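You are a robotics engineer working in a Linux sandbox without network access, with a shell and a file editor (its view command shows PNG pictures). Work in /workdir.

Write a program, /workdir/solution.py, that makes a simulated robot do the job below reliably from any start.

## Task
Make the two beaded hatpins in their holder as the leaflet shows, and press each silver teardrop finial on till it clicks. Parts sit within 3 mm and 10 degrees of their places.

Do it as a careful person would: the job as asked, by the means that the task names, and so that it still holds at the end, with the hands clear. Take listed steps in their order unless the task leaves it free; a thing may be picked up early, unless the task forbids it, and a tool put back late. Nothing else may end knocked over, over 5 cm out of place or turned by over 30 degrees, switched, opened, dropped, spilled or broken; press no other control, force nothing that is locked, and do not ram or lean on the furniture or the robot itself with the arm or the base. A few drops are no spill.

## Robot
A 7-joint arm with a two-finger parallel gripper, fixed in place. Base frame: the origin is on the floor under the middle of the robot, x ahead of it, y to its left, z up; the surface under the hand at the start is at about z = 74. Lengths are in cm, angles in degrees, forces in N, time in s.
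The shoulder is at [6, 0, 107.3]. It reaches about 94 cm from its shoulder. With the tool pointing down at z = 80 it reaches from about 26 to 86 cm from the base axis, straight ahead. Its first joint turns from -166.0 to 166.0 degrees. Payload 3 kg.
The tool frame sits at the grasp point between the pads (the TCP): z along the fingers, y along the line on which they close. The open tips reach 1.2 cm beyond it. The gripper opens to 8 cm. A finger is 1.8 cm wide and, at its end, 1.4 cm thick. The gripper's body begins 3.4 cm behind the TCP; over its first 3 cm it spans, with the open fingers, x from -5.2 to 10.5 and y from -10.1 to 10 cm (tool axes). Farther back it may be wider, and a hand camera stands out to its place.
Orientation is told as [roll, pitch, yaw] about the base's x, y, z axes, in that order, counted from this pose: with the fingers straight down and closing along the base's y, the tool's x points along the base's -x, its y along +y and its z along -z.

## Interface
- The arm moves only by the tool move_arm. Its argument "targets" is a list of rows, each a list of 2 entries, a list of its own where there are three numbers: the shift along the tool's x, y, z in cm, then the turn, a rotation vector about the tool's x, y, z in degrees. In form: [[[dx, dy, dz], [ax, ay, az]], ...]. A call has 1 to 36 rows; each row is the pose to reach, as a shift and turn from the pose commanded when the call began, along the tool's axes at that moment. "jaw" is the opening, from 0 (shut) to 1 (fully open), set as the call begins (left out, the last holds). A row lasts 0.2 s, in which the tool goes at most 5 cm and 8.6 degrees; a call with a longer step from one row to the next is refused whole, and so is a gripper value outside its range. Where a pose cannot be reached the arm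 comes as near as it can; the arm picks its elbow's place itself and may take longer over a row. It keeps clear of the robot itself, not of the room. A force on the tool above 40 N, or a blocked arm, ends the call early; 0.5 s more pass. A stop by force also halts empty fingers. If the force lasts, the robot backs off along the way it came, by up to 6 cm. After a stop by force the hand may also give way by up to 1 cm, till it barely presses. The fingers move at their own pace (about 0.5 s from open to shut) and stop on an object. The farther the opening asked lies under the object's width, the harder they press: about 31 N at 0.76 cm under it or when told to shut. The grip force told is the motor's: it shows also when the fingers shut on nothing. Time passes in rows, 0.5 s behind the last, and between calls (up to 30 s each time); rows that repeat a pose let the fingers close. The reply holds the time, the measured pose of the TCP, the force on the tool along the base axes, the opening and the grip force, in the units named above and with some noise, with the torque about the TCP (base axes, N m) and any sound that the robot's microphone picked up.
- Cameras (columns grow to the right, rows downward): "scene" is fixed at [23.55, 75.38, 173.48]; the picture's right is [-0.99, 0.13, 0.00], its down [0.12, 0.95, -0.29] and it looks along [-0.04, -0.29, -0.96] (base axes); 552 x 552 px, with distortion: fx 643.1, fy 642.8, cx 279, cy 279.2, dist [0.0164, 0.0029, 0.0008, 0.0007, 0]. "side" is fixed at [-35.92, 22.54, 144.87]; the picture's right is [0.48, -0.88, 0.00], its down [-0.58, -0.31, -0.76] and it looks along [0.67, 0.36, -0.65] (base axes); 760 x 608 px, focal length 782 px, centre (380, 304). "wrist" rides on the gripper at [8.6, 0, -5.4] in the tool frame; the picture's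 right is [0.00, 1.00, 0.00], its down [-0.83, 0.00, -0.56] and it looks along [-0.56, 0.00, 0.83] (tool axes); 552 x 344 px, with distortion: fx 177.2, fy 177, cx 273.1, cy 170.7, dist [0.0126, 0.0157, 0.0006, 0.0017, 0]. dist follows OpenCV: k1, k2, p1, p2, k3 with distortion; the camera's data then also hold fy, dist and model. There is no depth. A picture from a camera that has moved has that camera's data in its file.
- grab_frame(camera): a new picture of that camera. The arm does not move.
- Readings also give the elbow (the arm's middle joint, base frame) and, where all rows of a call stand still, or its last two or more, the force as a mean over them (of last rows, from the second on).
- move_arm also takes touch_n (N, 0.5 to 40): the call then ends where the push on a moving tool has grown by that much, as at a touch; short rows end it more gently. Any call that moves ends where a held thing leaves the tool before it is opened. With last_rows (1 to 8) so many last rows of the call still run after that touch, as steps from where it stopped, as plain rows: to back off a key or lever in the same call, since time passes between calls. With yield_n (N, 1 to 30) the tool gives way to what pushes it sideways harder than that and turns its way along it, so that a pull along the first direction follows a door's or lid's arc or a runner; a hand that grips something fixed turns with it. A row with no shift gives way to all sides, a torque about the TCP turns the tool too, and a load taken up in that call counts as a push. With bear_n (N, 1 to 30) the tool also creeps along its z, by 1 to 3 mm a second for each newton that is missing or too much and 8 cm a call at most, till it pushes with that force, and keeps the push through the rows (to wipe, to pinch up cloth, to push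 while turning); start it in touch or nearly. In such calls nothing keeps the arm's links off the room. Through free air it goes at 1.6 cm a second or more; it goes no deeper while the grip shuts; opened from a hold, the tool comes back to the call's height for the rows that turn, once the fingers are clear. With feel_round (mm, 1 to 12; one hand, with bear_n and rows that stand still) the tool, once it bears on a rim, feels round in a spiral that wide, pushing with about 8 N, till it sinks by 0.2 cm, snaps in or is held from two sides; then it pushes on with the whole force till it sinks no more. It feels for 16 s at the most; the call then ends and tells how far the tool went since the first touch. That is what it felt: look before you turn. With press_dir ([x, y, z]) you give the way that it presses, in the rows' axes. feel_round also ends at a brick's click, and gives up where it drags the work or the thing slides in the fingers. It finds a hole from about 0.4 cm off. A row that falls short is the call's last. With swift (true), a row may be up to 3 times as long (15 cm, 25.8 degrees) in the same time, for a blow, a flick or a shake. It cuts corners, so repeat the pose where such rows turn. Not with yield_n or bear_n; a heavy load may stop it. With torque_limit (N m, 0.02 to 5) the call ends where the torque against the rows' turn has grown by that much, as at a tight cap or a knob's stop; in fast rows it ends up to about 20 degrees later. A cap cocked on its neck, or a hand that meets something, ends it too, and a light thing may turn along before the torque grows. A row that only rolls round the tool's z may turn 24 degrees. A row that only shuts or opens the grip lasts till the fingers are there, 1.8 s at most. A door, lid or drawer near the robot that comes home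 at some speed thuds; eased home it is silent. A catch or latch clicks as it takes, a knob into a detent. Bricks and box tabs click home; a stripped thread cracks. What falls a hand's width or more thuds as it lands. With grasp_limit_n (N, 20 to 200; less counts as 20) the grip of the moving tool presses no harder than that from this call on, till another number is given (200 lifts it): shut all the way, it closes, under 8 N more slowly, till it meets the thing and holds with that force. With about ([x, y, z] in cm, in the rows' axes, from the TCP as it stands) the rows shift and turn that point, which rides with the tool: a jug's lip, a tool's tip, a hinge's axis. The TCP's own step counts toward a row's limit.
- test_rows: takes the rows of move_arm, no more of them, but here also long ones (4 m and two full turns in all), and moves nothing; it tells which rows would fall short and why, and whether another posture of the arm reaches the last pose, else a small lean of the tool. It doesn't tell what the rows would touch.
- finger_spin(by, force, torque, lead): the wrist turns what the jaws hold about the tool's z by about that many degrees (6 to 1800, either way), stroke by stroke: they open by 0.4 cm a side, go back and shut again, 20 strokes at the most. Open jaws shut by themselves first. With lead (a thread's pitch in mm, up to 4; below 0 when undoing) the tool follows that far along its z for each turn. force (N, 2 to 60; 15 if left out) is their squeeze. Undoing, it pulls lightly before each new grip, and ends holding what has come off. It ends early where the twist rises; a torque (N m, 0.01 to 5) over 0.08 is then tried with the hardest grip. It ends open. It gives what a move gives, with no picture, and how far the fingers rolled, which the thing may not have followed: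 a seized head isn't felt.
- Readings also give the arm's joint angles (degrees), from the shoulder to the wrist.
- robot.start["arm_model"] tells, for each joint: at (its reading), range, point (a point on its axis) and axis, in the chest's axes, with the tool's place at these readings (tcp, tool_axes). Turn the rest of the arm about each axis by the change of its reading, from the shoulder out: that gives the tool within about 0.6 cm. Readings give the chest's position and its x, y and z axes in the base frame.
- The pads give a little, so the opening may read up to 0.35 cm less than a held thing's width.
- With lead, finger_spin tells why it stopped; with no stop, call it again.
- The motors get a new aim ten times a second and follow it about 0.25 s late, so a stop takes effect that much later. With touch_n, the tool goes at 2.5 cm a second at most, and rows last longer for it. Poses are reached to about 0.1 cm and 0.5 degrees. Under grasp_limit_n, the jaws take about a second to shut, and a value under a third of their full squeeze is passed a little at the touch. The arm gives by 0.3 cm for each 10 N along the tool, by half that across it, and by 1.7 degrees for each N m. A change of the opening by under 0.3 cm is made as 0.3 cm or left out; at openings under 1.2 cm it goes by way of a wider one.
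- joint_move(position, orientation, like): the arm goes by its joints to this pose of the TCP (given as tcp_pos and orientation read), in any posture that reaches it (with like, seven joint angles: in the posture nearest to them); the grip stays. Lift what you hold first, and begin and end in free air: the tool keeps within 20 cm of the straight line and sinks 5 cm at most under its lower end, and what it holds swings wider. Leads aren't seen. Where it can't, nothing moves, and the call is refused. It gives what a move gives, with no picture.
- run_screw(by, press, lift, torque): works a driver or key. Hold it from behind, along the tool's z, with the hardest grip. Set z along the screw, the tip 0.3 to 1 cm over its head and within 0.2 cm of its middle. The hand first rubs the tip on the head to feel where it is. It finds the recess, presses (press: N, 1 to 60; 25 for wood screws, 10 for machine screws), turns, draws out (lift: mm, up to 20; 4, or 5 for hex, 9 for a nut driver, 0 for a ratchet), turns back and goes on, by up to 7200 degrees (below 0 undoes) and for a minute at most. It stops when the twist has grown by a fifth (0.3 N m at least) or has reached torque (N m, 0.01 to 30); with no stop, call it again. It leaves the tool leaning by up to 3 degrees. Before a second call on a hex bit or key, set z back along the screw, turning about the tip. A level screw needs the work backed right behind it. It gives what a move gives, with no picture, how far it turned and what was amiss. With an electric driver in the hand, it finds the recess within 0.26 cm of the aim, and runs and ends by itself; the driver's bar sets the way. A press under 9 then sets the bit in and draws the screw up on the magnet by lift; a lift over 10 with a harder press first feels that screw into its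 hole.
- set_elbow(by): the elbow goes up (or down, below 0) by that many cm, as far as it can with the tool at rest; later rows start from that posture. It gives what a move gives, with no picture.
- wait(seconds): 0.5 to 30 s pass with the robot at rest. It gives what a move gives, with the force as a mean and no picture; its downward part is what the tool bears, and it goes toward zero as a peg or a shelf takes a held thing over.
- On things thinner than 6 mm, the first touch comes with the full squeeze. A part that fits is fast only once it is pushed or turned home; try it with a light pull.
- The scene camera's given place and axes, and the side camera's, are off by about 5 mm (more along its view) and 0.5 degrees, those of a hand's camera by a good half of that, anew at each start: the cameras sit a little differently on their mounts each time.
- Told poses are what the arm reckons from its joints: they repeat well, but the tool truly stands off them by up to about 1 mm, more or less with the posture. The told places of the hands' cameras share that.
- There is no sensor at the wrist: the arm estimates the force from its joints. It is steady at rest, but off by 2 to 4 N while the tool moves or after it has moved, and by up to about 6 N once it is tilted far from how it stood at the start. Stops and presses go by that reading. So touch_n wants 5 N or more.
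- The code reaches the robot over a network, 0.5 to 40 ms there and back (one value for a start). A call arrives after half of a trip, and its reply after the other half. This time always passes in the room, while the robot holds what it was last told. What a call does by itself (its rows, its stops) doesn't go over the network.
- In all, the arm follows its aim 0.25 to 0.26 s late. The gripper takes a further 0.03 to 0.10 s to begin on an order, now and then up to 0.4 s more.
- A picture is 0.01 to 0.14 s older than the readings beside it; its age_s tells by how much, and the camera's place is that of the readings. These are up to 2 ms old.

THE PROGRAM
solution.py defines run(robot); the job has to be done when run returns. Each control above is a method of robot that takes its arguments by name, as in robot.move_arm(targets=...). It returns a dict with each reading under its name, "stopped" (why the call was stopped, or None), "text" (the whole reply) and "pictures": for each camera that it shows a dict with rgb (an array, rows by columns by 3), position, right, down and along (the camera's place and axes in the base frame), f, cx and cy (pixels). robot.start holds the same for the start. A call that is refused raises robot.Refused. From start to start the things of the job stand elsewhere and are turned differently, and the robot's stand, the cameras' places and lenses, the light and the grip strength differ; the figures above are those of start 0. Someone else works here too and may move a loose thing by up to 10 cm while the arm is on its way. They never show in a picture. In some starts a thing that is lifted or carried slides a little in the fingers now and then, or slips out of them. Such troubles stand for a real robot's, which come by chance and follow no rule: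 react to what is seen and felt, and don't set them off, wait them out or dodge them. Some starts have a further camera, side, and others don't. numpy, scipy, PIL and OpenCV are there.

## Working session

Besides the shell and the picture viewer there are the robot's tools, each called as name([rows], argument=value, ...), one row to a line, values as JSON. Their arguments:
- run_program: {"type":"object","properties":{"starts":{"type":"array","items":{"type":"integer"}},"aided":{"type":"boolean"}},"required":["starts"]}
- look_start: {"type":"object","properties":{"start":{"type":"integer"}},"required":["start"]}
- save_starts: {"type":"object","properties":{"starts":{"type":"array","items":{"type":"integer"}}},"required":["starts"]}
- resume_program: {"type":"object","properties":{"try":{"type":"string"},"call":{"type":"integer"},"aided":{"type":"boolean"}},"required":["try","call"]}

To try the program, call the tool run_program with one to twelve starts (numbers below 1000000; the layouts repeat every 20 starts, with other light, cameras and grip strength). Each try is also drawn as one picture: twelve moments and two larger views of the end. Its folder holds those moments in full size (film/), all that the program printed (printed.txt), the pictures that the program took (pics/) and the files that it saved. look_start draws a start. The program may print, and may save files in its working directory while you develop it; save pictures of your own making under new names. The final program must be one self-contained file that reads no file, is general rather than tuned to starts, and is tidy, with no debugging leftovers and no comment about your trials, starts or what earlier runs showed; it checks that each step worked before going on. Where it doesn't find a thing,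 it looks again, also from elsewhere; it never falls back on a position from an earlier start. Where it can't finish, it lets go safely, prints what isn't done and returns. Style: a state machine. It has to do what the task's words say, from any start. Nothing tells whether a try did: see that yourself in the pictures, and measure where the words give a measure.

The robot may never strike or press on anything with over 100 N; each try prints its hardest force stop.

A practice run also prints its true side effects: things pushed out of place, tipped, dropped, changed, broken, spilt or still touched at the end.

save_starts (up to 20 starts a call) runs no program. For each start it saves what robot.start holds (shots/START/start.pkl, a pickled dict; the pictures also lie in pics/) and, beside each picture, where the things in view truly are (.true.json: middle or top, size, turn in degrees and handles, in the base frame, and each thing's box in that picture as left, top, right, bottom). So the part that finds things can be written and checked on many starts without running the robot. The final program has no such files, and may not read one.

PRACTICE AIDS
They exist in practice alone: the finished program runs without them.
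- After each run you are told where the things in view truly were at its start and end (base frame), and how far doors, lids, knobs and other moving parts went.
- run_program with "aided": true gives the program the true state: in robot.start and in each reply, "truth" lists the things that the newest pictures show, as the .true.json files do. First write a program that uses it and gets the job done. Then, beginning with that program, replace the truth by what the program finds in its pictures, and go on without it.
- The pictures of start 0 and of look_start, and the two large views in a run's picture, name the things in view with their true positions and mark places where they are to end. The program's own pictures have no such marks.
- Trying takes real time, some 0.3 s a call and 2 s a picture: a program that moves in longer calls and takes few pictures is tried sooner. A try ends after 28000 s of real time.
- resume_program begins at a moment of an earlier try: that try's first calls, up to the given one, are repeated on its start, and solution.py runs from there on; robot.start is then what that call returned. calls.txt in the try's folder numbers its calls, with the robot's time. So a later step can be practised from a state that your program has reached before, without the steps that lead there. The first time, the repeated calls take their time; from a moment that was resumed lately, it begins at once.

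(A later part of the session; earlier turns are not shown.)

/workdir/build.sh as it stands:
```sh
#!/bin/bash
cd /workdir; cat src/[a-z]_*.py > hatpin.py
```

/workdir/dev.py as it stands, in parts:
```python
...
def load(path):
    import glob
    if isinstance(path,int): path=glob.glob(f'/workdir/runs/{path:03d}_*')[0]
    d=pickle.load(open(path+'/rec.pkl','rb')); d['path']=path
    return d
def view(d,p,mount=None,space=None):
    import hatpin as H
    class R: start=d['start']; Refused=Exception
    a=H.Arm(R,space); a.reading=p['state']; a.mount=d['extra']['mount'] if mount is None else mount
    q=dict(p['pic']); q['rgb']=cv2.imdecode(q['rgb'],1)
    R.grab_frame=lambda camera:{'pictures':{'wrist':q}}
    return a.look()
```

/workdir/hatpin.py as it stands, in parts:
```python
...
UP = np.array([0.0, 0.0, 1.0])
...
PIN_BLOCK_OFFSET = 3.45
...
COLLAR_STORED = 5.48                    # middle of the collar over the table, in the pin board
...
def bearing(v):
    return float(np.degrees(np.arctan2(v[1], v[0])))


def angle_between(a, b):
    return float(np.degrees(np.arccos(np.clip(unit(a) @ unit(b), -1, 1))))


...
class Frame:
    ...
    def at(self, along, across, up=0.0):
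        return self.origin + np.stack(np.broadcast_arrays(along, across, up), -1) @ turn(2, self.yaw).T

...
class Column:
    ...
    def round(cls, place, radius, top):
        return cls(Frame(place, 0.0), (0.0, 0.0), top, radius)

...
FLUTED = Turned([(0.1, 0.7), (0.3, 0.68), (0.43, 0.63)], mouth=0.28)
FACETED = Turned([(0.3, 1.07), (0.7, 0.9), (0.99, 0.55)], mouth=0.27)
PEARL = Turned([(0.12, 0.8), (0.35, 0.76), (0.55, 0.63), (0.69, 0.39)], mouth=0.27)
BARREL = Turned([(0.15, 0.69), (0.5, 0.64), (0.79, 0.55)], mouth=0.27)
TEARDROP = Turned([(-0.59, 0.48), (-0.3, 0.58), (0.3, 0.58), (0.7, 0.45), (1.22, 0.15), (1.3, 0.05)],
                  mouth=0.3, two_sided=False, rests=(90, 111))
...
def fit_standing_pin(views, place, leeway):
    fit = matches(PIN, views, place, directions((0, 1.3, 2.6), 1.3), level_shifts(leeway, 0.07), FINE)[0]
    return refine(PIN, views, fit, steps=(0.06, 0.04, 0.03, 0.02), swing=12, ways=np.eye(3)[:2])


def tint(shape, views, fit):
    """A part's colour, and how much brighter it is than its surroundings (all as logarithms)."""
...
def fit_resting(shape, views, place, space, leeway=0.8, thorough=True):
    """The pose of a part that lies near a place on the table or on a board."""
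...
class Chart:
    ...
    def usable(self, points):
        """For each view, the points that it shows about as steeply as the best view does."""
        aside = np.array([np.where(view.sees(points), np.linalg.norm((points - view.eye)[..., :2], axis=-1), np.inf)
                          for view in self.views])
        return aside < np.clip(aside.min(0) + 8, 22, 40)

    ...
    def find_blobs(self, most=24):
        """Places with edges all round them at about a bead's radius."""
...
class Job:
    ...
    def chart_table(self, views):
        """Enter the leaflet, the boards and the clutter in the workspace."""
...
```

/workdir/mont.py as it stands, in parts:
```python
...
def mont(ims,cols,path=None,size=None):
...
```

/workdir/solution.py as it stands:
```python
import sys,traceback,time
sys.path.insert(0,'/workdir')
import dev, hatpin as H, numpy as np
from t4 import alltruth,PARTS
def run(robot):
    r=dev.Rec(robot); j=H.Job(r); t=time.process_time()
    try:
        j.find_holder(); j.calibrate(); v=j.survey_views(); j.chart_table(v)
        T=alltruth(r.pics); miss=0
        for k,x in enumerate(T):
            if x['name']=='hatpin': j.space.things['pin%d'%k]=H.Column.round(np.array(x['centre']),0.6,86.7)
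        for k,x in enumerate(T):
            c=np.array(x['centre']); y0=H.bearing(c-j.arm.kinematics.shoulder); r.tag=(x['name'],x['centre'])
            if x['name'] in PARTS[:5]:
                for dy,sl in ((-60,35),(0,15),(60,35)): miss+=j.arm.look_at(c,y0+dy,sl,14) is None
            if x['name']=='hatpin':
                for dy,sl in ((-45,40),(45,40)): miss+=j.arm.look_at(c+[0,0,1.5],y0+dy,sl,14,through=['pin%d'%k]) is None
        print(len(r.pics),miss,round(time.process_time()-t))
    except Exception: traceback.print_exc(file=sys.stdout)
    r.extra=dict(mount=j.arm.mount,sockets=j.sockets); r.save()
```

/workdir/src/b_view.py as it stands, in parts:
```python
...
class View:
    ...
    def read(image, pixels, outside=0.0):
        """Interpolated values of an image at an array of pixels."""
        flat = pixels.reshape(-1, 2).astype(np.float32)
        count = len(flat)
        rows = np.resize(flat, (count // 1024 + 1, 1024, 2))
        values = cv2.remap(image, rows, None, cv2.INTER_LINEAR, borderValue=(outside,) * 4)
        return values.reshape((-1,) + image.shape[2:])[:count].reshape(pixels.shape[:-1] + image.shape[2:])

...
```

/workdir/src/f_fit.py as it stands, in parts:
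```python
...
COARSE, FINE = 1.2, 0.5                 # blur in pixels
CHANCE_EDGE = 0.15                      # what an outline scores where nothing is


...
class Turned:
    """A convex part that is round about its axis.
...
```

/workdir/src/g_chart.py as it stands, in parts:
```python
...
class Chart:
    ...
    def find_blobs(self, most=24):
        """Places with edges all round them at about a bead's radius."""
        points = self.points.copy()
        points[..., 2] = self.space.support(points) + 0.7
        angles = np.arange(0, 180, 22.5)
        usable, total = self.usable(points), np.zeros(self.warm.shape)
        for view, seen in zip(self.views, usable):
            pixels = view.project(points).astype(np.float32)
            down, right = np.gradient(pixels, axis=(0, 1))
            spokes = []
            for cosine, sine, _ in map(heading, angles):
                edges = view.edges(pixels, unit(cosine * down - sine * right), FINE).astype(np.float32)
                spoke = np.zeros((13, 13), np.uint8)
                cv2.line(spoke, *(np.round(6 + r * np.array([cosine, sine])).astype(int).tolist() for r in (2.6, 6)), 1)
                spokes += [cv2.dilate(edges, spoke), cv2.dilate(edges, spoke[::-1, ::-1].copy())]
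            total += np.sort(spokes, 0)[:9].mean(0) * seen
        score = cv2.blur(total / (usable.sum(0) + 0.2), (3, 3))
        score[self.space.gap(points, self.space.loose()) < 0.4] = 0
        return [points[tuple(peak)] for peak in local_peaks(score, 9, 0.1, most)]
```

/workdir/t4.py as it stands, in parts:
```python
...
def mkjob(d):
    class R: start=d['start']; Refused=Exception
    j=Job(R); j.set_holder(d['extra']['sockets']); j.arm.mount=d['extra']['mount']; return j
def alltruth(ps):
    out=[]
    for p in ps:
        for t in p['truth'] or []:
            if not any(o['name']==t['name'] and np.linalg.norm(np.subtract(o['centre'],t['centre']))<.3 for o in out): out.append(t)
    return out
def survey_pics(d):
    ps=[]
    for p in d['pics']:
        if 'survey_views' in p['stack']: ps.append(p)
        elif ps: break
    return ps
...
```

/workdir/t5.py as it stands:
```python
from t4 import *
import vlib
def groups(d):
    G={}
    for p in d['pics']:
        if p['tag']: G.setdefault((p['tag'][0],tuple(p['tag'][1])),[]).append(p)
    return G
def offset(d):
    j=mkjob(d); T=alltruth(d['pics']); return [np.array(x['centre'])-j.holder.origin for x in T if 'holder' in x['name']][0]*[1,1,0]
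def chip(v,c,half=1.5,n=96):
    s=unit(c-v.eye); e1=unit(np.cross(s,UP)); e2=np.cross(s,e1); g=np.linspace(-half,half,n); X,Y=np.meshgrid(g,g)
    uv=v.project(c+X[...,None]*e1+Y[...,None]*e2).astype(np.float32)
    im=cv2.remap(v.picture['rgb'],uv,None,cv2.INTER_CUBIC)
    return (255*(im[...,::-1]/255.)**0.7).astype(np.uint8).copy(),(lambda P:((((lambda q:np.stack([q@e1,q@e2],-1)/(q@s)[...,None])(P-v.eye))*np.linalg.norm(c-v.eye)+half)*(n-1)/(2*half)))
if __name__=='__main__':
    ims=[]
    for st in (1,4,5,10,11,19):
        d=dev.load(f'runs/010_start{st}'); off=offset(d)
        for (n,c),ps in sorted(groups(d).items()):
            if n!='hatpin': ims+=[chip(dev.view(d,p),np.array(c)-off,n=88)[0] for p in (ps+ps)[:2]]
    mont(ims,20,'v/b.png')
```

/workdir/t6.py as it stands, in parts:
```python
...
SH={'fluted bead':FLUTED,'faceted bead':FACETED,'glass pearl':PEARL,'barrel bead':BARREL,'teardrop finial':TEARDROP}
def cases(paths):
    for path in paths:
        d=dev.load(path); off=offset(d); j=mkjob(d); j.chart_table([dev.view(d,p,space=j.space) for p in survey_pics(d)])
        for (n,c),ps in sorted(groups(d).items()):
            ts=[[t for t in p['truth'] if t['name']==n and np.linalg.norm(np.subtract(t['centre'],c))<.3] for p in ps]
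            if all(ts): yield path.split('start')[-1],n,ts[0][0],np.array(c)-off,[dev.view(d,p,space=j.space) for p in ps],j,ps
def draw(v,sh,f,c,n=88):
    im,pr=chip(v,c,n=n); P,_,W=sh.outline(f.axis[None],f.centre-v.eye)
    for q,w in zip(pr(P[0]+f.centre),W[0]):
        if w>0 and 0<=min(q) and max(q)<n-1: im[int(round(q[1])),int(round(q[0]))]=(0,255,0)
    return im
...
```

View /workdir/start0/pics/000_side.png

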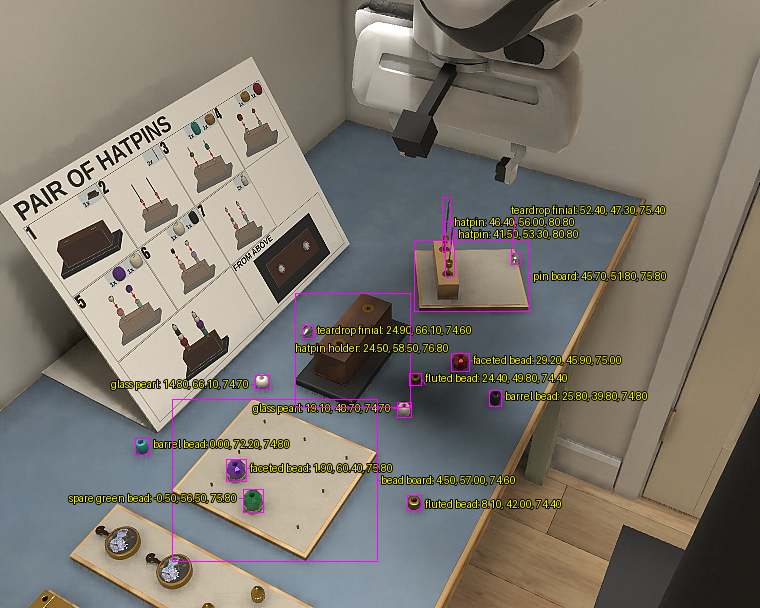

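```bash
cd /workdir; cat mont.py xlib.py truth.py; ls runs runs/010_start1 | head -60; python3 - <<'E'
import sys; sys.path.insert(0,'/workdir')
import dev
d=dev.load('runs/010_start1'); 
for t in d['start']['truth']: print(t)
print(d['log'][-1]['r'])
E
```

```text
import cv2,numpy as np,sys
def mont(ims,cols,path=None,size=None):
    if size is None: size=(max(i.shape[1] for i in ims),max(i.shape[0] for i in ims))
    out=[]
    for im in ims:
        s=min(size[0]/im.shape[1],size[1]/im.shape[0])
        if abs(s-1)>1e-3: im=cv2.resize(im,None,fx=s,fy=s,interpolation=cv2.INTER_AREA if s<1 else cv2.INTER_CUBIC)
        if im.ndim==2: im=cv2.cvtColor(im,cv2.COLOR_GRAY2BGR)
        c=np.zeros((size[1],size[0],3),np.uint8); im=im[:size[1],:size[0]]; c[:im.shape[0],:im.shape[1]]=im; out.append(c)
    while len(out)%cols: out.append(np.zeros_like(out[0]))
    m=np.vstack([np.hstack(out[i:i+cols]) for i in range(0,len(out),cols)])
    if path: cv2.imwrite(path,m)
    return m
import numpy as np, pickle, time
from scipy.spatial.transform import Rotation as Rot
R0=np.diag([-1.,1,-1])
def rpy(o): return Rot.from_euler('xyz',o,degrees=True).as_matrix()@R0
def torpy(R): return list(Rot.from_matrix(R@R0).as_euler('xyz',degrees=True))
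def ori(yaw,tilt=0):
    return Rot.from_euler('z',yaw,degrees=True).as_matrix()@R0@Rot.from_euler('y',tilt,degrees=True).as_matrix()
KN={'stopped','text','clock','tcp_pos','orientation','ft_force','ft_torque','opening','grip_force','joint angles','elbow',"joints allow a turn about the tool's z of",'chest position','chest axes','truth','pictures'}
class Arm:
    def __init__(s,robot):
        s.r=robot; s.last=robot.start; s.log=[]; s.bias=np.zeros(3); s.truth=robot.start.get('truth'); s.sync()
    def sync(s):
        s.p=np.array(s.last['tcp_pos'],float)+s.bias; s.R=rpy(s.last['orientation'])
    def show(s,tag,p):
        l=s.last; s.sync()
        print(tag,np.round(p,2),'->',np.round(s.p,2),l['orientation'],'F',l['ft_force'],'op',l['opening'],l['grip_force'],'q',np.int32(l['joint angles']),l['clock'],l['stopped'] or '',{k:v for k,v in l.items() if k not in KN} or '')
    def go(s,p,R=None,step=3.0,hold=2,**kw):
        p=np.array(p,float); R=s.R if R is None else R
        d=s.R.T@(p-s.p); w=Rot.from_matrix(s.R.T@R).as_rotvec(degrees=True)
        n=int(max(1,np.ceil(np.linalg.norm(d)/step),np.ceil(np.linalg.norm(w)/8))); n=min(n,36-hold)
        rows=[[list(d*k/n),list(w*k/n)] for k in range(1,n+1)]
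        rows+= [rows[-1]]*hold
        s.last=s.r.move_arm(targets=rows,**kw); s.show('go',p)
        return s.last
    def jaw(s,w,**kw):
        s.last=s.r.move_arm(targets=[[[0,0,0],[0,0,0]]]*3,jaw=w/8,**kw); s.show('jaw',w)
    def jm(s,p,R,like=None):
        kw={} if like is None else {'like':list(like)}
        s.last=s.r.joint_move(position=list(np.array(p)-s.bias),orientation=torpy(R),**kw); s.show('jm',p)
    def look(s,cam='wrist',tag=''):
        r=s.r.grab_frame(camera=cam); r['state']={k:s.last[k] for k in ('tcp_pos','orientation','joint angles','opening')}; r['tag']=tag; s.log.append(r)
        s.truth=r.get('truth')
        if cam=='wrist':
            s.bias=r['pictures']['wrist']['position']-rpy(s.last['orientation'])@[8.6,0,-5.4]-s.last['tcp_pos']; s.sync()
        return r
    def near(s,name,p):
        c=[t for t in s.truth if t['name']==name]
        t=min(c,key=lambda t:np.linalg.norm(np.array(t['centre'])-p)) if c else None
        print('   truth',t and {k:t[k] for k in ('name','centre','yaw','tilt','foot_top_z')}); return t
    def save(s): pickle.dump(s.log,open('log.pkl','wb'))
def skew(a): return np.array([[0,-a[2],a[1]],[a[2],0,-a[0]],[-a[1],a[0],0]])
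class Kin:
    def __init__(s,start):
        m=start['arm_model']; o=np.array(start['chest position'])
        s.q0=np.array(m['at']); s.lo,s.hi=np.array(m['range']).T
        s.pt=np.array(m['point'])+o; s.ax=np.array(m['axis']); s.ax/=np.linalg.norm(s.ax,axis=1)[:,None]
        s.tcp=np.array(m['tcp'])+o; s.R=np.array(m['tool_axes']).T; s.K=[skew(a) for a in s.ax]
    def fk(s,q):
        R=np.eye(3); t=np.zeros(3); P=[];A=[]
        for i,d in enumerate(np.radians(q-s.q0)):
            P.append(R@s.pt[i]+t); A.append(R@s.ax[i])
            Ri=np.eye(3)+np.sin(d)*s.K[i]+(1-np.cos(d))*s.K[i]@s.K[i]
            t=t+R@(s.pt[i]-Ri@s.pt[i]); R=R@Ri
        return R@s.tcp+t,R@s.R,np.array(P),np.array(A)
    def ik(s,p,R,q,n=60):
        q=np.array(q,float)
        for it in range(n):
            p1,R1,P,A=s.fk(q); e=np.r_[(p-p1)/30,Rot.from_matrix(R@R1.T).as_rotvec()]
            J=np.vstack([np.cross(A,p1-P).T/30,A.T]); Ji=J.T@np.linalg.inv(J@J.T+1e-3*np.eye(6))
            x=(2*q-s.lo-s.hi)/(s.hi-s.lo); g=-0.3*x**7; g[2]-=0.2*x[2]
            dq=Ji@e+(np.eye(7)-Ji@J)@g*(it<n-8)
            q=np.clip(q+np.degrees(dq*min(1,0.4/np.abs(dq).max())),s.lo+3,s.hi-3)
        return q,np.linalg.norm(e),P
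import json,glob
def truth(i):
    out=[]
    for f in sorted(glob.glob(f'shots/{i}/pics/*.true.json')):
        for t in json.load(open(f))['things']:
            if not any(o['name']==t['name'] and o['centre']==t['centre'] for o in out): out.append(t)
    return sorted(out,key=lambda t:t['name'])
if __name__=='__main__':
    for i in range(20):
        print('==',i)
        print(' | '.join(f"{t['name'].split()[0][:5]}{t['name'].split()[-1][:2]} {t['centre'][0]},{t['centre'][1]},{t['centre'][2]} y{t['yaw']:.0f}"+(f" T{t['tilt']}" if t['tilt'] else '') for t in truth(i)))
runs:
002_start12
003_start0
004_start0
005_start0
006_start0
007_start0
008_start0
009_start0
009_start8
010_start1
010_start10
010_start11
010_start12
010_start13
010_start19
010_start4
010_start5
010_start7
010_start9

runs/010_start1:
calls.txt
film
film.png
pics
printed.txt
rec.pkl
solution.py
{'name': 'hatpin', 'centre': [47.3, 57.5, 80.8], 'size': [1.0, 1.0, 11.3], 'yaw': 99.0, 'tilt': 2, 'foot_top_z': [75.2, 86.5]}
{'name': 'fluted bead', 'centre': [28.6, 41.5, 74.4], 'size': [1.5, 1.5, 0.9], 'yaw': -2.0, 'tilt': 0, 'foot_top_z': [74.0, 74.9]}
{'name': 'faceted bead', 'centre': [3.2, 70.8, 75.0], 'size': [2.2, 2.2, 2.0], 'yaw': 65.0, 'tilt': 0, 'foot_top_z': [74.0, 76.0]}
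{'name': 'glass pearl', 'centre': [23.8, 37.0, 74.7], 'size': [1.6, 1.6, 1.4], 'yaw': -114.0, 'tilt': 0, 'foot_top_z': [74.0, 75.4]}
{'name': 'barrel bead', 'centre': [24.8, 62.1, 74.8], 'size': [1.4, 1.4, 1.6], 'yaw': -67.0, 'tilt': 0, 'foot_top_z': [74.0, 75.6]}
{'name': 'hatpin', 'centre': [52.9, 58.5, 80.8], 'size': [1.0, 1.0, 11.3], 'yaw': 99.0, 'tilt': 2, 'foot_top_z': [75.2, 86.5]}
{'name': 'barrel bead', 'centre': [36.0, 35.8, 74.8], 'size': [1.4, 1.4, 1.6], 'yaw': 141.0, 'tilt': 0, 'foot_top_z': [74.0, 75.6]}
{'name': 'fluted bead', 'centre': [15.8, 37.3, 74.4], 'size': [1.5, 1.5, 0.9], 'yaw': -177.0, 'tilt': 0, 'foot_top_z': [74.0, 74.9]}
{'name': 'faceted bead', 'centre': [41.7, 41.0, 75.0], 'size': [2.2, 2.2, 2.0], 'yaw': -37.0, 'tilt': 0, 'foot_top_z': [74.0, 76.0]}
{'name': 'glass pearl', 'centre': [30.7, 61.8, 74.7], 'size': [1.6, 1.6, 1.4], 'yaw': -136.0, 'tilt': 0, 'foot_top_z': [74.0, 75.4]}
{'name': 'teardrop finial', 'centre': [52.6, 48.0, 75.4], 'size': [1.2, 1.2, 2.0], 'yaw': -173.0, 'tilt': 90, 'foot_top_z': [74.8, 76.0]}
{'name': 'teardrop finial', 'centre': [41.0, 59.5, 74.6], 'size': [1.2, 1.2, 2.0], 'yaw': 14.0, 'tilt': 94, 'foot_top_z': [73.7, 75.5]}
{'name': 'spare green bead', 'centre': [4.5, 51.5, 75.8], 'size': [2.2, 2.2, 2.0], 'yaw': 90.0, 'tilt': 0, 'foot_top_z': [74.8, 76.8]}
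{'name': 'bead board', 'centre': [9.5, 52.0, 74.6], 'size': [15.0, 17.0, 1.3], 'yaw': 0.0, 'tilt': 0, 'foot_top_z': [74.0, 75.3]}
{'name': 'bluebell charm', 'centre': [-5.5, 54.7, 75.4], 'size': [3.4, 5.2, 1.2], 'yaw': 0.0, 'tilt': 0, 'foot_top_z': [74.8, 76.0]}
{'name': 'acorn nut', 'centre': [-3.7, 45.2, 75.7], 'size': [1.3, 1.3, 1.8], 'yaw': 90.0, 'tilt': 0, 'foot_top_z': [74.8, 76.6]}
{'stopped': None, 'clock': 155.4, 'tcp_pos': [39.09, 62.73, 82.33], 'orientation': [-0.1, -0.1, 119.5], 'ft_force': [0.1, 0.1, -0.1], 'ft_torque': [0.05, 0.16, -0.13], 'opening': 8.02, 'grip_force': 0.1, 'joint angles': [63.2, 46.0, -1.2, 87.3, 1.2, 46.6, -58.0], 'elbow': [18.99, 25.29, 123.29], 'chest position': [-0.01, -0.01, 107.28], 'chest axes': [[1.0, 0.0, 0.0], [0.0, 1.0, 0.0], [0.0, 0.0, 1.0]]}
```

```bash
cd /workdir; python3 - <<'E'
s=open('src/g_chart.py').read()
s=s.replace("spokes += [cv2.dilate(edges, spoke), cv2.dilate(edges, spoke[::-1, ::-1].copy())]","spokes += [cv2.dilate(edges, way, borderValue=0) for way in (spoke, spoke[::-1, ::-1].copy())]")
open('src/g_chart.py','w').write(s)
E
./build.sh; time python3 t4.py runs/010_start* runs/009*
```

```text
start1 1.0 17   flut#0:0.1 face#7:0.2 glas#5:0.1 barr#4:0.1 barr#8:0.3 flut#1:0.1 face#6:0.1 glas#2:0.3 tear#9:0.3 tear#10:0.2 spar#3:0.2
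start10 1.0 24   flut#0:0.1 face#7:0.2 glas#1:0.3 barr#2:0.1 barr#6:0.4 flut#3:0.1 face#8:0.1 glas#5:0.0 tear#9:0.3 tear#10:0.2 spar#4:0.0
start11 1.0 24   flut#6:0.1 face#1:0.1 glas#4:0.1 barr#2:0.1 barr#9:0.1 flut#0:0.1 face#5:0.2 glas#3:0.3 tear#8:0.1 tear#10:0.2 spar#7:0.1
start12 1.0 20   flut#5:0.1 face#7:0.1 glas#2:0.1 barr#0:0.0 barr#9:0.1 flut#3:0.0 face#4:0.0 glas#1:0.1 tear#8:0.6 tear#10:0.3 spar#6:0.0
start13 1.0 17   flut#7:0.1 face#0:0.1 glas#5:0.1 barr#1:0.1 barr#9:0.3 flut#2:0.1 face#8:0.1 glas#6:0.1 tear#10:0.3 tear#4:0.3 spar#3:0.1
start19 1.0 24   flut#1:0.2 face#2:0.2 glas#4:0.3 barr#0:0.0 barr#8:0.2 flut#3:0.0 face#6:0.1 glas#7:0.3 tear#9:0.2 tear#10:0.3 spar#5:0.1
start4 1.0 19   flut#1:0.1 face#0:0.2 glas#2:0.1 barr#6:0.2 barr#8:0.1 flut#3:0.1 face#7:0.2 glas#4:0.2 tear#10:0.1 tear#9:0.3 spar#5:0.2
start5 1.0 24   flut#0:0.1 face#3:0.2 glas#7:0.2 barr#1:0.1 barr#9:0.2 flut#2:0.2 face#8:0.0 glas#4:0.3 tear#5:0.2 tear#10:0.3 spar#6:0.4
start7 1.0 24   flut#2:0.2 face#6:0.2 glas#0:0.3 barr#3:0.1 barr#11:0.5 flut#1:0.1 face#8:0.8 glas#4:0.1 tear#9:0.3 tear#7:0.2 spar#5:0.1
start9 1.0 24   flut#2:0.2 face#0:0.2 glas#8:0.0 barr#5:0.4 barr#9:0.1 flut#1:0.2 face#6:0.2 glas#3:0.2 tear#7:0.3 tear#10:0.4 spar#4:0.1
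start0 0.9 20   flut#2:0.1 face#4:0.1 glas#0:0.3 barr#6:0.2 barr#8:0.2 flut#1:0.3 face#7:0.0 glas#5:0.0 tear#9:0.3 tear#10:0.3 spar#3:0.3
start8 0.9 24   flut#3:0.0 face#2:0.2 glas#0:0.1 barr#6:0.3 barr#8:0.2 flut#5:0.1 face#7:0.2 glas#1:0.1 tear#10:0.3 tear#9:0.3 spar#4:0.0
real	0m32.573s
user	0m34.550s
sys	0m0.899s
```

View /workdir/v/a.png

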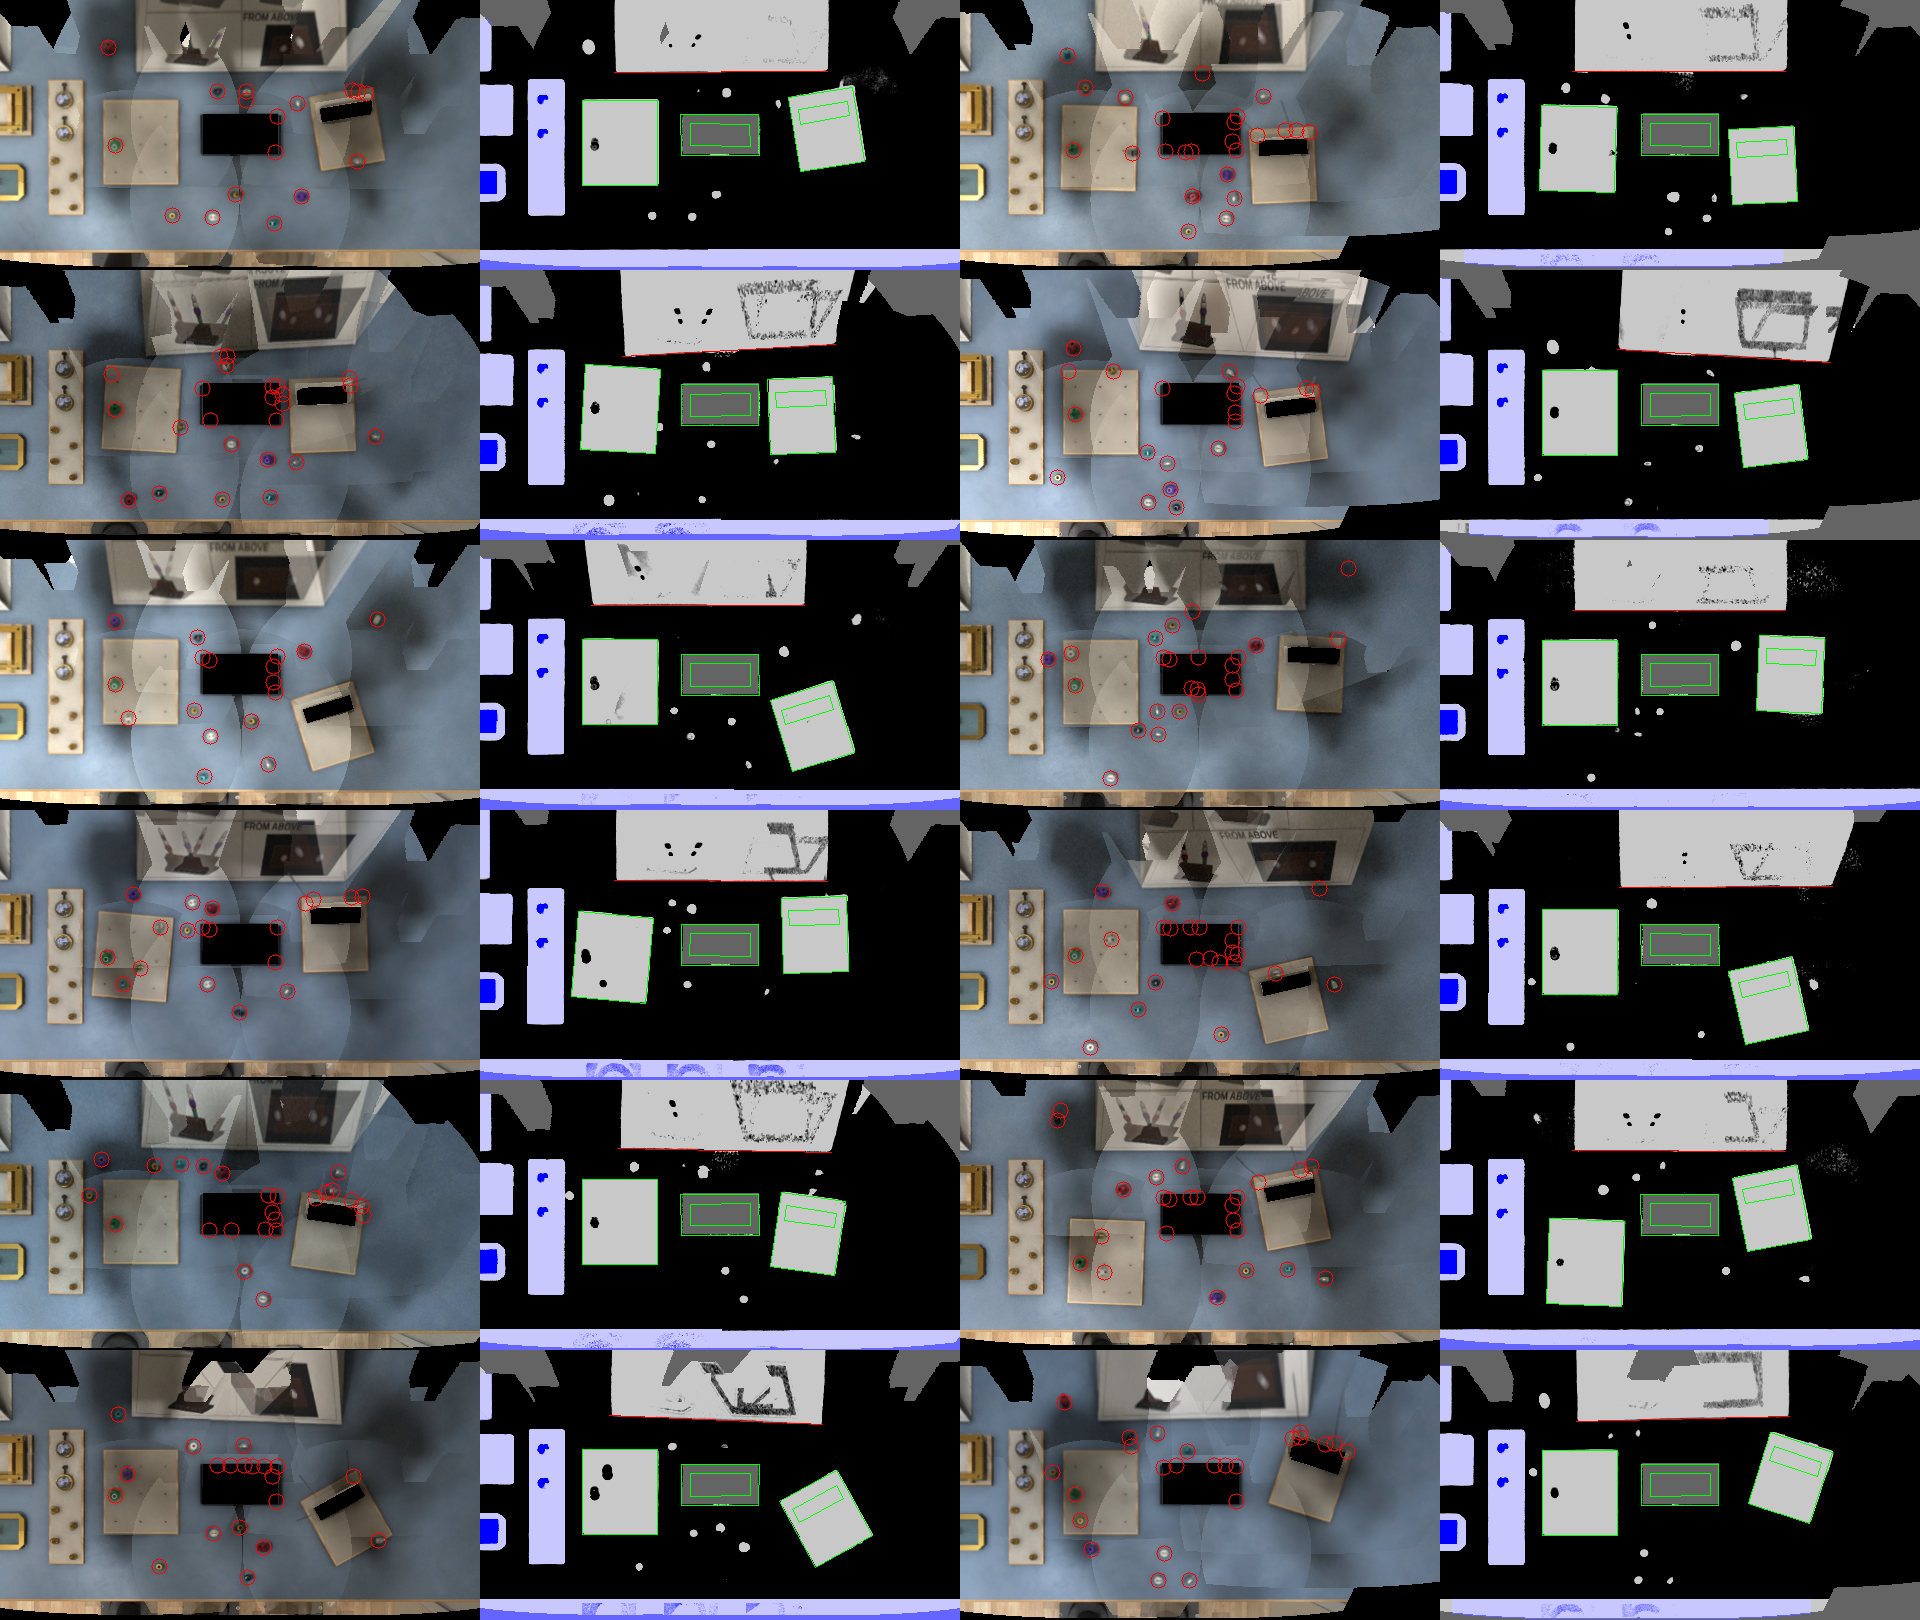

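```bash
cd /workdir; cat > t8.py <<'E'
from t6 import *
import matplotlib; matplotlib.use('Agg'); import matplotlib.pyplot as plt
E
python3 -c "import matplotlib" ; cat > t8.py <<'E'
from t6 import *
SH['spare green bead']=FACETED
rows=[]
for path in sorted(glob.glob('runs/010_*'))+sorted(glob.glob('runs/009_*')):
    d=dev.load(path); j=mkjob(d); ps=survey_pics(d); V=[dev.view(d,p,space=j.space) for p in ps]; T=alltruth(ps); off=offset(d)
    ch=j.chart_table(V); B=ch.find_blobs(); names={}; G=groups(d); t0=time.time()
    for x in T:
        if x['name'] in PARTS:
            e=np.linalg.norm((np.array(B)+off-x['centre'])[:,:2],axis=1); names[e.argmin()]=x
    for k,b in enumerate(B):
        vs=[v for v,u in zip(V,ch.usable(b[None])[:,0]) if u]
        if not vs: continue
        fits=[fit_resting(sh,vs,b,j.space,0.5,False) for sh in (FLUTED,FACETED,PEARL,BARREL,TEARDROP)]
        i=np.argmax([f.score for f in fits]); sh=(FLUTED,FACETED,PEARL,BARREL,TEARDROP)[i]
        c,rise=tint(sh,vs,fits[i]); x=names.get(k); close=None
        if x and (x['name'],tuple(x['centre'])) in G:
            W=[dev.view(d,p,space=j.space) for p in G[(x['name'],tuple(x['centre']))]]
            fs=[fit_resting(s,W,b,j.space,0.5,False) for s in (FLUTED,FACETED,PEARL,BARREL,TEARDROP)]; m=np.argmax([f.score for f in fs])
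            close=([f.score for f in fs],*tint((FLUTED,FACETED,PEARL,BARREL,TEARDROP)[m],W,fs[m]))
        rows.append(dict(st=path[14:],k=k,name=x['name'] if x else '-',scores=[f.score for f in fits],c=c,rise=rise,cloth=ch.cloth,n=len(vs),close=close,z=b[2]))
    print(path,round(time.time()-t0),np.round(ch.cloth,2))
pickle.dump(rows,open('v/rows.pkl','wb'))
E
time python3 t8.py
```

```text
runs/010_start1 5 [4.79 4.86 4.89]
runs/010_start10 6 [4.88 4.93 4.96]
runs/010_start11 6 [4.67 4.75 4.78]
runs/010_start12 6 [4.88 4.94 4.97]
runs/010_start13 5 [4.96 5.04 5.06]
runs/010_start19 6 [4.77 4.85 4.9 ]
runs/010_start4 5 [4.73 4.81 4.85]
runs/010_start5 6 [4.69 4.77 4.8 ]
runs/010_start7 6 [4.65 4.77 4.84]
runs/010_start9 6 [4.74 4.81 4.83]
runs/009_start0 2 [4.6  4.65 4.64]
runs/009_start8 2 [4.71 4.8  4.86]Traceback (most recent call last):
  File "<string>", line 1, in <module>
    import matplotlib
ModuleNotFoundError: No module named 'matplotlib'

real	1m31.509s
user	1m33.086s
sys	0m1.804s
```

```bash
cd /workdir; cat > t9.py <<'E'
import pickle,numpy as np,cv2
R=pickle.load(open('v/rows.pkl','rb'))
np.set_printoptions(precision=2,suppress=True,linewidth=200)
im=np.full((700,1400,3),255,np.uint8)
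COL={'fluted bead':(0,160,220),'faceted bead':(200,0,200),'glass pearl':(160,160,160),'barrel bead':(160,160,0),'teardrop finial':(255,0,0),'spare green bead':(0,200,0),'-':(0,0,0)}
for r in R:
    for m,(c,rise) in enumerate([(r['c'],r['rise'])]+([r['close'][1:]] if r['close'] else [])):
        c=c-r['cloth']; a,b=c[0]-c[1],c[2]-c[1]
        cv2.circle(im,(int(300+a*280),int(300-b*280)),3 if r['name']!='-' else 1,COL[r['name']],-1 if m==0 else 1)
        if abs(a)<.3 and abs(b)<.4: cv2.circle(im,(int(1000+(c[0]-c[2])*600),int(300-rise*280)),3 if r['name']!='-' else 1,COL[r['name']],-1 if m==0 else 1)
cv2.line(im,(300,0),(300,700),(200,200,200));cv2.line(im,(0,300),(1400,300),(200,200,200));cv2.line(im,(1000,0),(1000,700),(200,200,200))
cv2.imwrite('v/b.png',im)
for n in COL:
    s=np.array([r['scores'] for r in R if r['name']==n]); print(n,len(s),'best',np.bincount(s.argmax(1),minlength=5),np.percentile(s.max(1),[0,10,50,90,100]))
    s=np.array([r['close'][0] for r in R if r['name']==n and r['close']])
    if len(s): print('    close',np.bincount(s.argmax(1),minlength=5),np.percentile(s.max(1),[0,10,50,90,100]))
E
python3 t9.py
```

```text
fluted bead 24 best [24  0  0  0  0] [0.48 0.56 0.68 0.77 0.78]
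    close [19  0  0  0  1] [0.22 0.45 0.53 0.64 0.65]
faceted bead 24 best [ 1 22  1  0  0] [0.36 0.41 0.51 0.6  0.7 ]
    close [ 0 18  0  1  1] [-0.1   0.32  0.44  0.55  0.59]
glass pearl 24 best [ 2  0 14  8  0] [0.34 0.46 0.57 0.71 0.77]
    close [ 0  0 19  0  1] [-0.09  0.62  0.77  0.84  0.89]
barrel bead 24 best [ 1  0  0 23  0] [0.4  0.45 0.59 0.83 0.89]
    close [ 0  0  0 20  0] [0.22 0.31 0.43 0.56 0.63]
teardrop finial 24 best [11  0  1  1 11] [0.17 0.18 0.25 0.49 0.58]
    close [ 1  0  0  0 19] [0.26 0.31 0.46 0.53 0.54]
spare green bead 12 best [ 0 11  1  0  0] [0.36 0.37 0.43 0.51 0.57]
- 129 best [12  8  2 14 93] [-0.    0.05  0.1   0.18  0.23]
```

View /workdir/v/b.png

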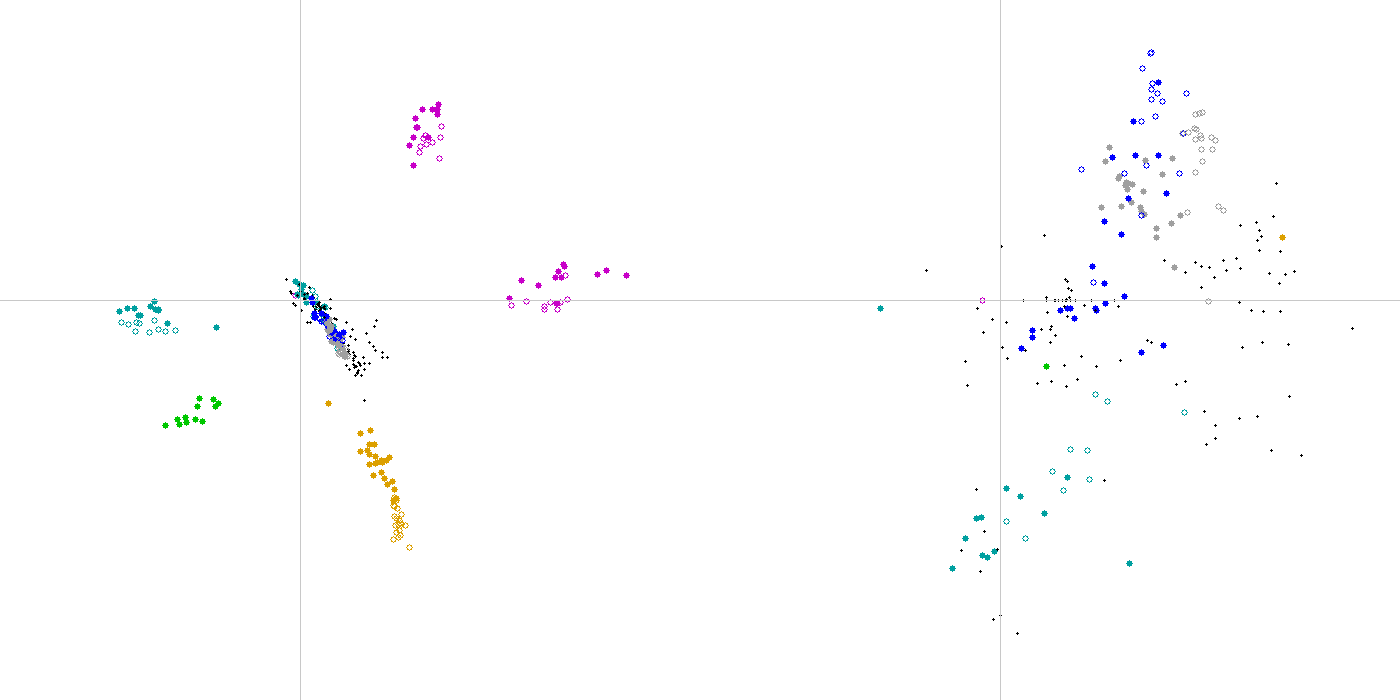

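```bash
cd /workdir; cat > t10.py <<'E'
from t6 import *
ims=[]; C=[]
for st,n,t,c,V,j,ps in cases(sorted(glob.glob('runs/010_*'))):
    for v in V: v.tensors={}
    C.append((st,n,t,c,[(v.picture,v.hidden>0,v.tool) for v in V],j.arm.mount,j.space,j.pin_board))
    if n=='hatpin':
        b=j.pin_board; q=min(b.at(np.array([-2.8,2.8]),PIN_BLOCK_OFFSET,COLLAR_STORED),key=lambda q:np.linalg.norm(q-c)); f=fit_standing_pin(V,q,0.5)
        if f.score<.2 or len(ims)<4:
          for v in V:
            im,pr=chip(v,q+2.5*UP,4.5,200); cv2.putText(im,f'{st} {f.score:.2f} d{np.linalg.norm(v.eye-q):.0f}',(2,14),0,.5,(0,255,255)); ims.append(im)
mont(ims[:24],8,'v/b.png')
E
python3 t10.py; sed -n '/finial/,$p' runs/008_start0/solution.py | tail -32
```

```text
    a.go(T+[0,0,0.6],R,step=0.1,touch_n=5); a.look(); a.near('teardrop finial',a.p)
    for i in range(8):
        r=robot.move_arm(targets=[[[0,0,.06],[0,0,0]],[[0,0,.12],[0,0,0]]]+[[[0,0,.18],[0,0,0]]]*3); a.last=r; a.show('p',0); a.look(); a.near('teardrop finial',a.p)
        if r['ft_force'][2]>31: break
    print(r['text'])
    a.go(a.p+[0,0,3],R); a.look(); a.near('teardrop finial',a.p)
    a.save()
```

View /workdir/v/b.png

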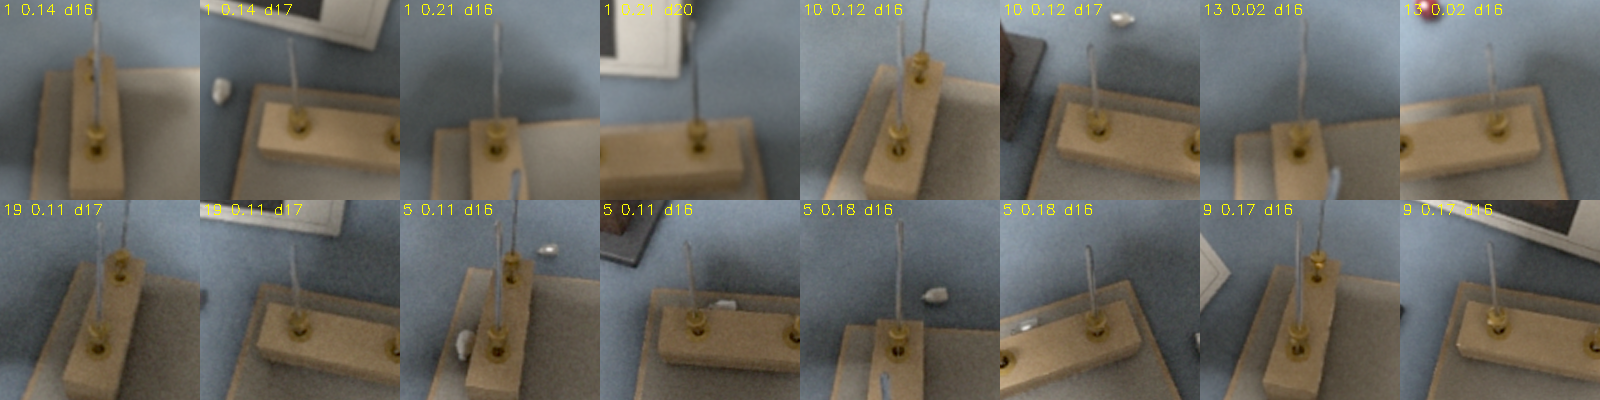

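```bash
cd /workdir; cat runs/008_start0/solution.py | cut -c1-200 | head -20; cut -c1-170 runs/008_start0/printed.txt | tail -24
```

```text
import sys,os
sys.path.insert(0,'/workdir')
from xlib import *
def run(robot):
    a=Arm(robot)
    a.look()
    T=np.array([20.85,58.52,88.55]); R=ori(90)
    a.jm(T+[0,0,8],R,[70,20,0,115,0,44,-20]); a.jaw(0)
    a.go(T+[0,0,2.0],R); a.look()
    a.go(T+[0,0,0.6],R,step=0.1,touch_n=5); a.look(); a.near('teardrop finial',a.p)
    for i in range(8):
        r=robot.move_arm(targets=[[[0,0,.06],[0,0,0]],[[0,0,.12],[0,0,0]]]+[[[0,0,.18],[0,0,0]]]*3); a.last=r; a.show('p',0); a.look(); a.near('teardrop finial',a.p)
        if r['ft_force'][2]>31: break
    print(r['text'])
    a.go(a.p+[0,0,3],R); a.look(); a.near('teardrop finial',a.p)
    a.save()
   truth {'name': 'teardrop finial', 'centre': [20.9, 58.7, 87.5], 'yaw': -76.0, 'tilt': 1, 'foot_top_z': [86.5, 88.5]}
p 0 -> [20.85 58.76 89.69] [-0.1, -0.6, 89.7] F [-0.8, -0.6, 17.2] op 0.0 24.3 q [ 74  22   1 115   0  41 -13] 185.6  {'mean force': [-0.85, -0.56, 17.22]}
   truth {'name': 'teardrop finial', 'centre': [21.0, 58.7, 87.5], 'yaw': -76.0, 'tilt': 2, 'foot_top_z': [86.5, 88.5]}
p 0 -> [20.97 58.82 89.65] [-0.2, -0.7, 89.7] F [-0.6, 0.4, 18.2] op 0.0 24.1 q [ 74  22   1 115   0  41 -13] 187.2  {'mean force': [-0.71, 0.41, 18.08]}
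   truth {'name': 'teardrop finial', 'centre': [21.0, 58.8, 87.5], 'yaw': -76.0, 'tilt': 4, 'foot_top_z': [86.5, 88.5]}
p 0 -> [20.88 58.81 89.58] [-0.2, -0.7, 89.7] F [0.0, 0.2, 19.4] op 0.0 24.0 q [ 74  22   1 115   0  41 -13] 188.8  {'mean force': [-0.09, 0.08, 19.41], 'heard': 'snap'}
   truth {'name': 'teardrop finial', 'centre': [20.9, 58.8, 87.4], 'yaw': -76.0, 'tilt': 2, 'foot_top_z': [86.4, 88.4]}
p 0 -> [20.9  58.85 89.54] [-0.2, -0.8, 89.7] F [0.3, -0.1, 23.5] op 0.0 24.6 q [ 74  22   1 115   0  40 -13] 190.3  {'mean force': [0.15, -0.24, 23.34]}
   truth {'name': 'teardrop finial', 'centre': [21.0, 58.8, 87.4], 'yaw': -76.0, 'tilt': 2, 'foot_top_z': [86.4, 88.4]}
clock: 190.3
tcp_pos: [20.86, 58.79, 89.52]
orientation: [-0.2, -0.8, 89.7]
ft_force: [0.3, -0.1, 23.5]
mean force: [0.15, -0.24, 23.34]
ft_torque: [-0.02, 0.01, 0.03]
opening: 0.0
grip_force: 24.6
joint angles: [74.7, 22.8, 1.2, 115.4, -0.7, 40.9, -13.4]
elbow: [11.1, 19.18, 133.2]
joints allow a turn about the tool's z of: [160.0, -230.0]
chest position: [-0.02, -0.04, 107.29]
chest axes: [[1.0, 0.0, 0.0002], [0.0, 1.0, 0.0005], [-0.0002, -0.0005, 1.0]]
go [20.9  58.85 92.54] -> [20.84 58.62 91.23] [0.0, 0.7, 90.2] F [1.1, 0.3, -0.5] op 0.0 24.2 q [ 74  21   1 114  -1  44 -13] 191.5  {'mean force': [0.73, 0.4, -0.61]}
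   truth {'name': 'teardrop finial', 'centre': [20.9, 58.6, 87.4], 'yaw': -76.0, 'tilt': 0, 'foot_top_z': [86.5, 88.4]}
```

```bash
cd /workdir; python3 - <<'E'
s=open('src/f_fit.py').read()
s=s.replace('''CHANCE_EDGE = 0.15                      # what an outline scores where nothing is
''','''CHANCE_EDGE = 0.15                      # what an outline scores where nothing is
''')
open('src/f_fit.py','w').write(s)
E
cat > t10.py <<'E'
from t6 import *
C=[]
for st,n,t,c,V,j,ps in cases(sorted(glob.glob('runs/010_*'))):
    C.append((st,n,t,c,V,j.space,j.pin_board))
for x in C:
    for v in x[4]: v.hidden=v.hidden.astype(np.uint8)
    cl=x[5].things.pop('clutter',None)
pickle.dump(C,open('v/cases.pkl','wb'))
E
python3 t10.py; cat > t11.py <<'E'
from t6 import *
C=[x for x in pickle.load(open('v/cases.pkl','rb')) if x[1]=='teardrop finial']
for x in C:
    for v in x[4]: v.hidden=v.hidden.astype(np.float32)
o0=Turned.outline
for mw in (1,0.4,0):
    def outline(s,axes,sight):
        P,T,W=o0(s,axes,sight); W[:,32:]*=mw; return P,T,W
    Turned.outline=outline; out=[]; ims=[]
    for st,n,t,c,V,space,b in C:
        f=fit_resting(TEARDROP,V,c,space); e=f.centre+f.axis*.355-c
        out.append(f"{st}:{angle_between(f.axis,UP):.0f}/{t['tilt']},{bearing(f.axis):.0f},{np.linalg.norm(e):.2f},{f.score:.2f}")
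        ims+=[draw(v,TEARDROP,f,c,120) for v in (V+V)[:3]]
    print(mw,' '.join(out))
    if mw==.4: mont(ims,12,'v/b.png')
E
time python3 t11.py
```

```text
1 1:90/94,-83,0.09,0.48 1:90/90,-172,0.07,0.45 10:90/90,90,0.06,0.53 10:94/90,16,0.10,0.43 11:113/111,31,0.03,0.51 12:90/90,-175,0.07,0.50 12:89/90,-38,0.09,0.54 13:91/90,114,0.03,0.48 13:112/90,59,0.56,0.35 19:90/90,127,0.14,0.52 19:110/90,52,0.06,0.47 4:90/90,-143,0.14,0.47 4:90/90,-165,0.14,0.50 5:88/90,144,0.09,0.37 5:88/94,69,0.08,0.32 7:112/90,22,0.19,0.24 7:90/90,-5,0.16,0.22 9:97/90,31,0.07,0.56 9:90/90,132,0.10,0.50
0.4 1:90/94,-83,0.09,0.48 1:90/90,-172,0.07,0.45 10:90/90,90,0.06,0.51 10:90/90,15,0.09,0.41 11:113/111,31,0.03,0.46 12:90/90,-175,0.07,0.50 12:88/90,-39,0.09,0.55 13:90/90,115,0.04,0.46 13:90/90,-116,0.13,0.35 19:90/90,127,0.14,0.51 19:90/90,55,0.05,0.46 4:90/90,-143,0.14,0.47 4:90/90,-165,0.14,0.50 5:88/90,144,0.09,0.37 5:90/94,70,0.05,0.29 7:112/90,31,0.18,0.20 7:90/90,-5,0.15,0.18 9:90/90,27,0.10,0.51 9:90/90,132,0.10,0.50
0 1:90/94,-83,0.09,0.48 1:90/90,-172,0.07,0.45 10:90/90,90,0.06,0.50 10:90/90,15,0.10,0.40 11:113/111,31,0.03,0.43 12:90/90,-177,0.08,0.49 12:88/90,-39,0.09,0.55 13:90/90,115,0.04,0.44 13:90/90,-116,0.13,0.35 19:90/90,127,0.14,0.51 19:90/90,55,0.03,0.47 4:90/90,-143,0.14,0.47 4:90/90,-165,0.14,0.50 5:88/90,144,0.09,0.37 5:111/94,68,0.04,0.27 7:90/90,10,0.05,0.25 7:90/90,-3,0.19,0.16 9:90/90,27,0.10,0.50 9:90/90,132,0.10,0.50
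real	0m17.184s
user	0m27.528s
sys	0m0.782s
```

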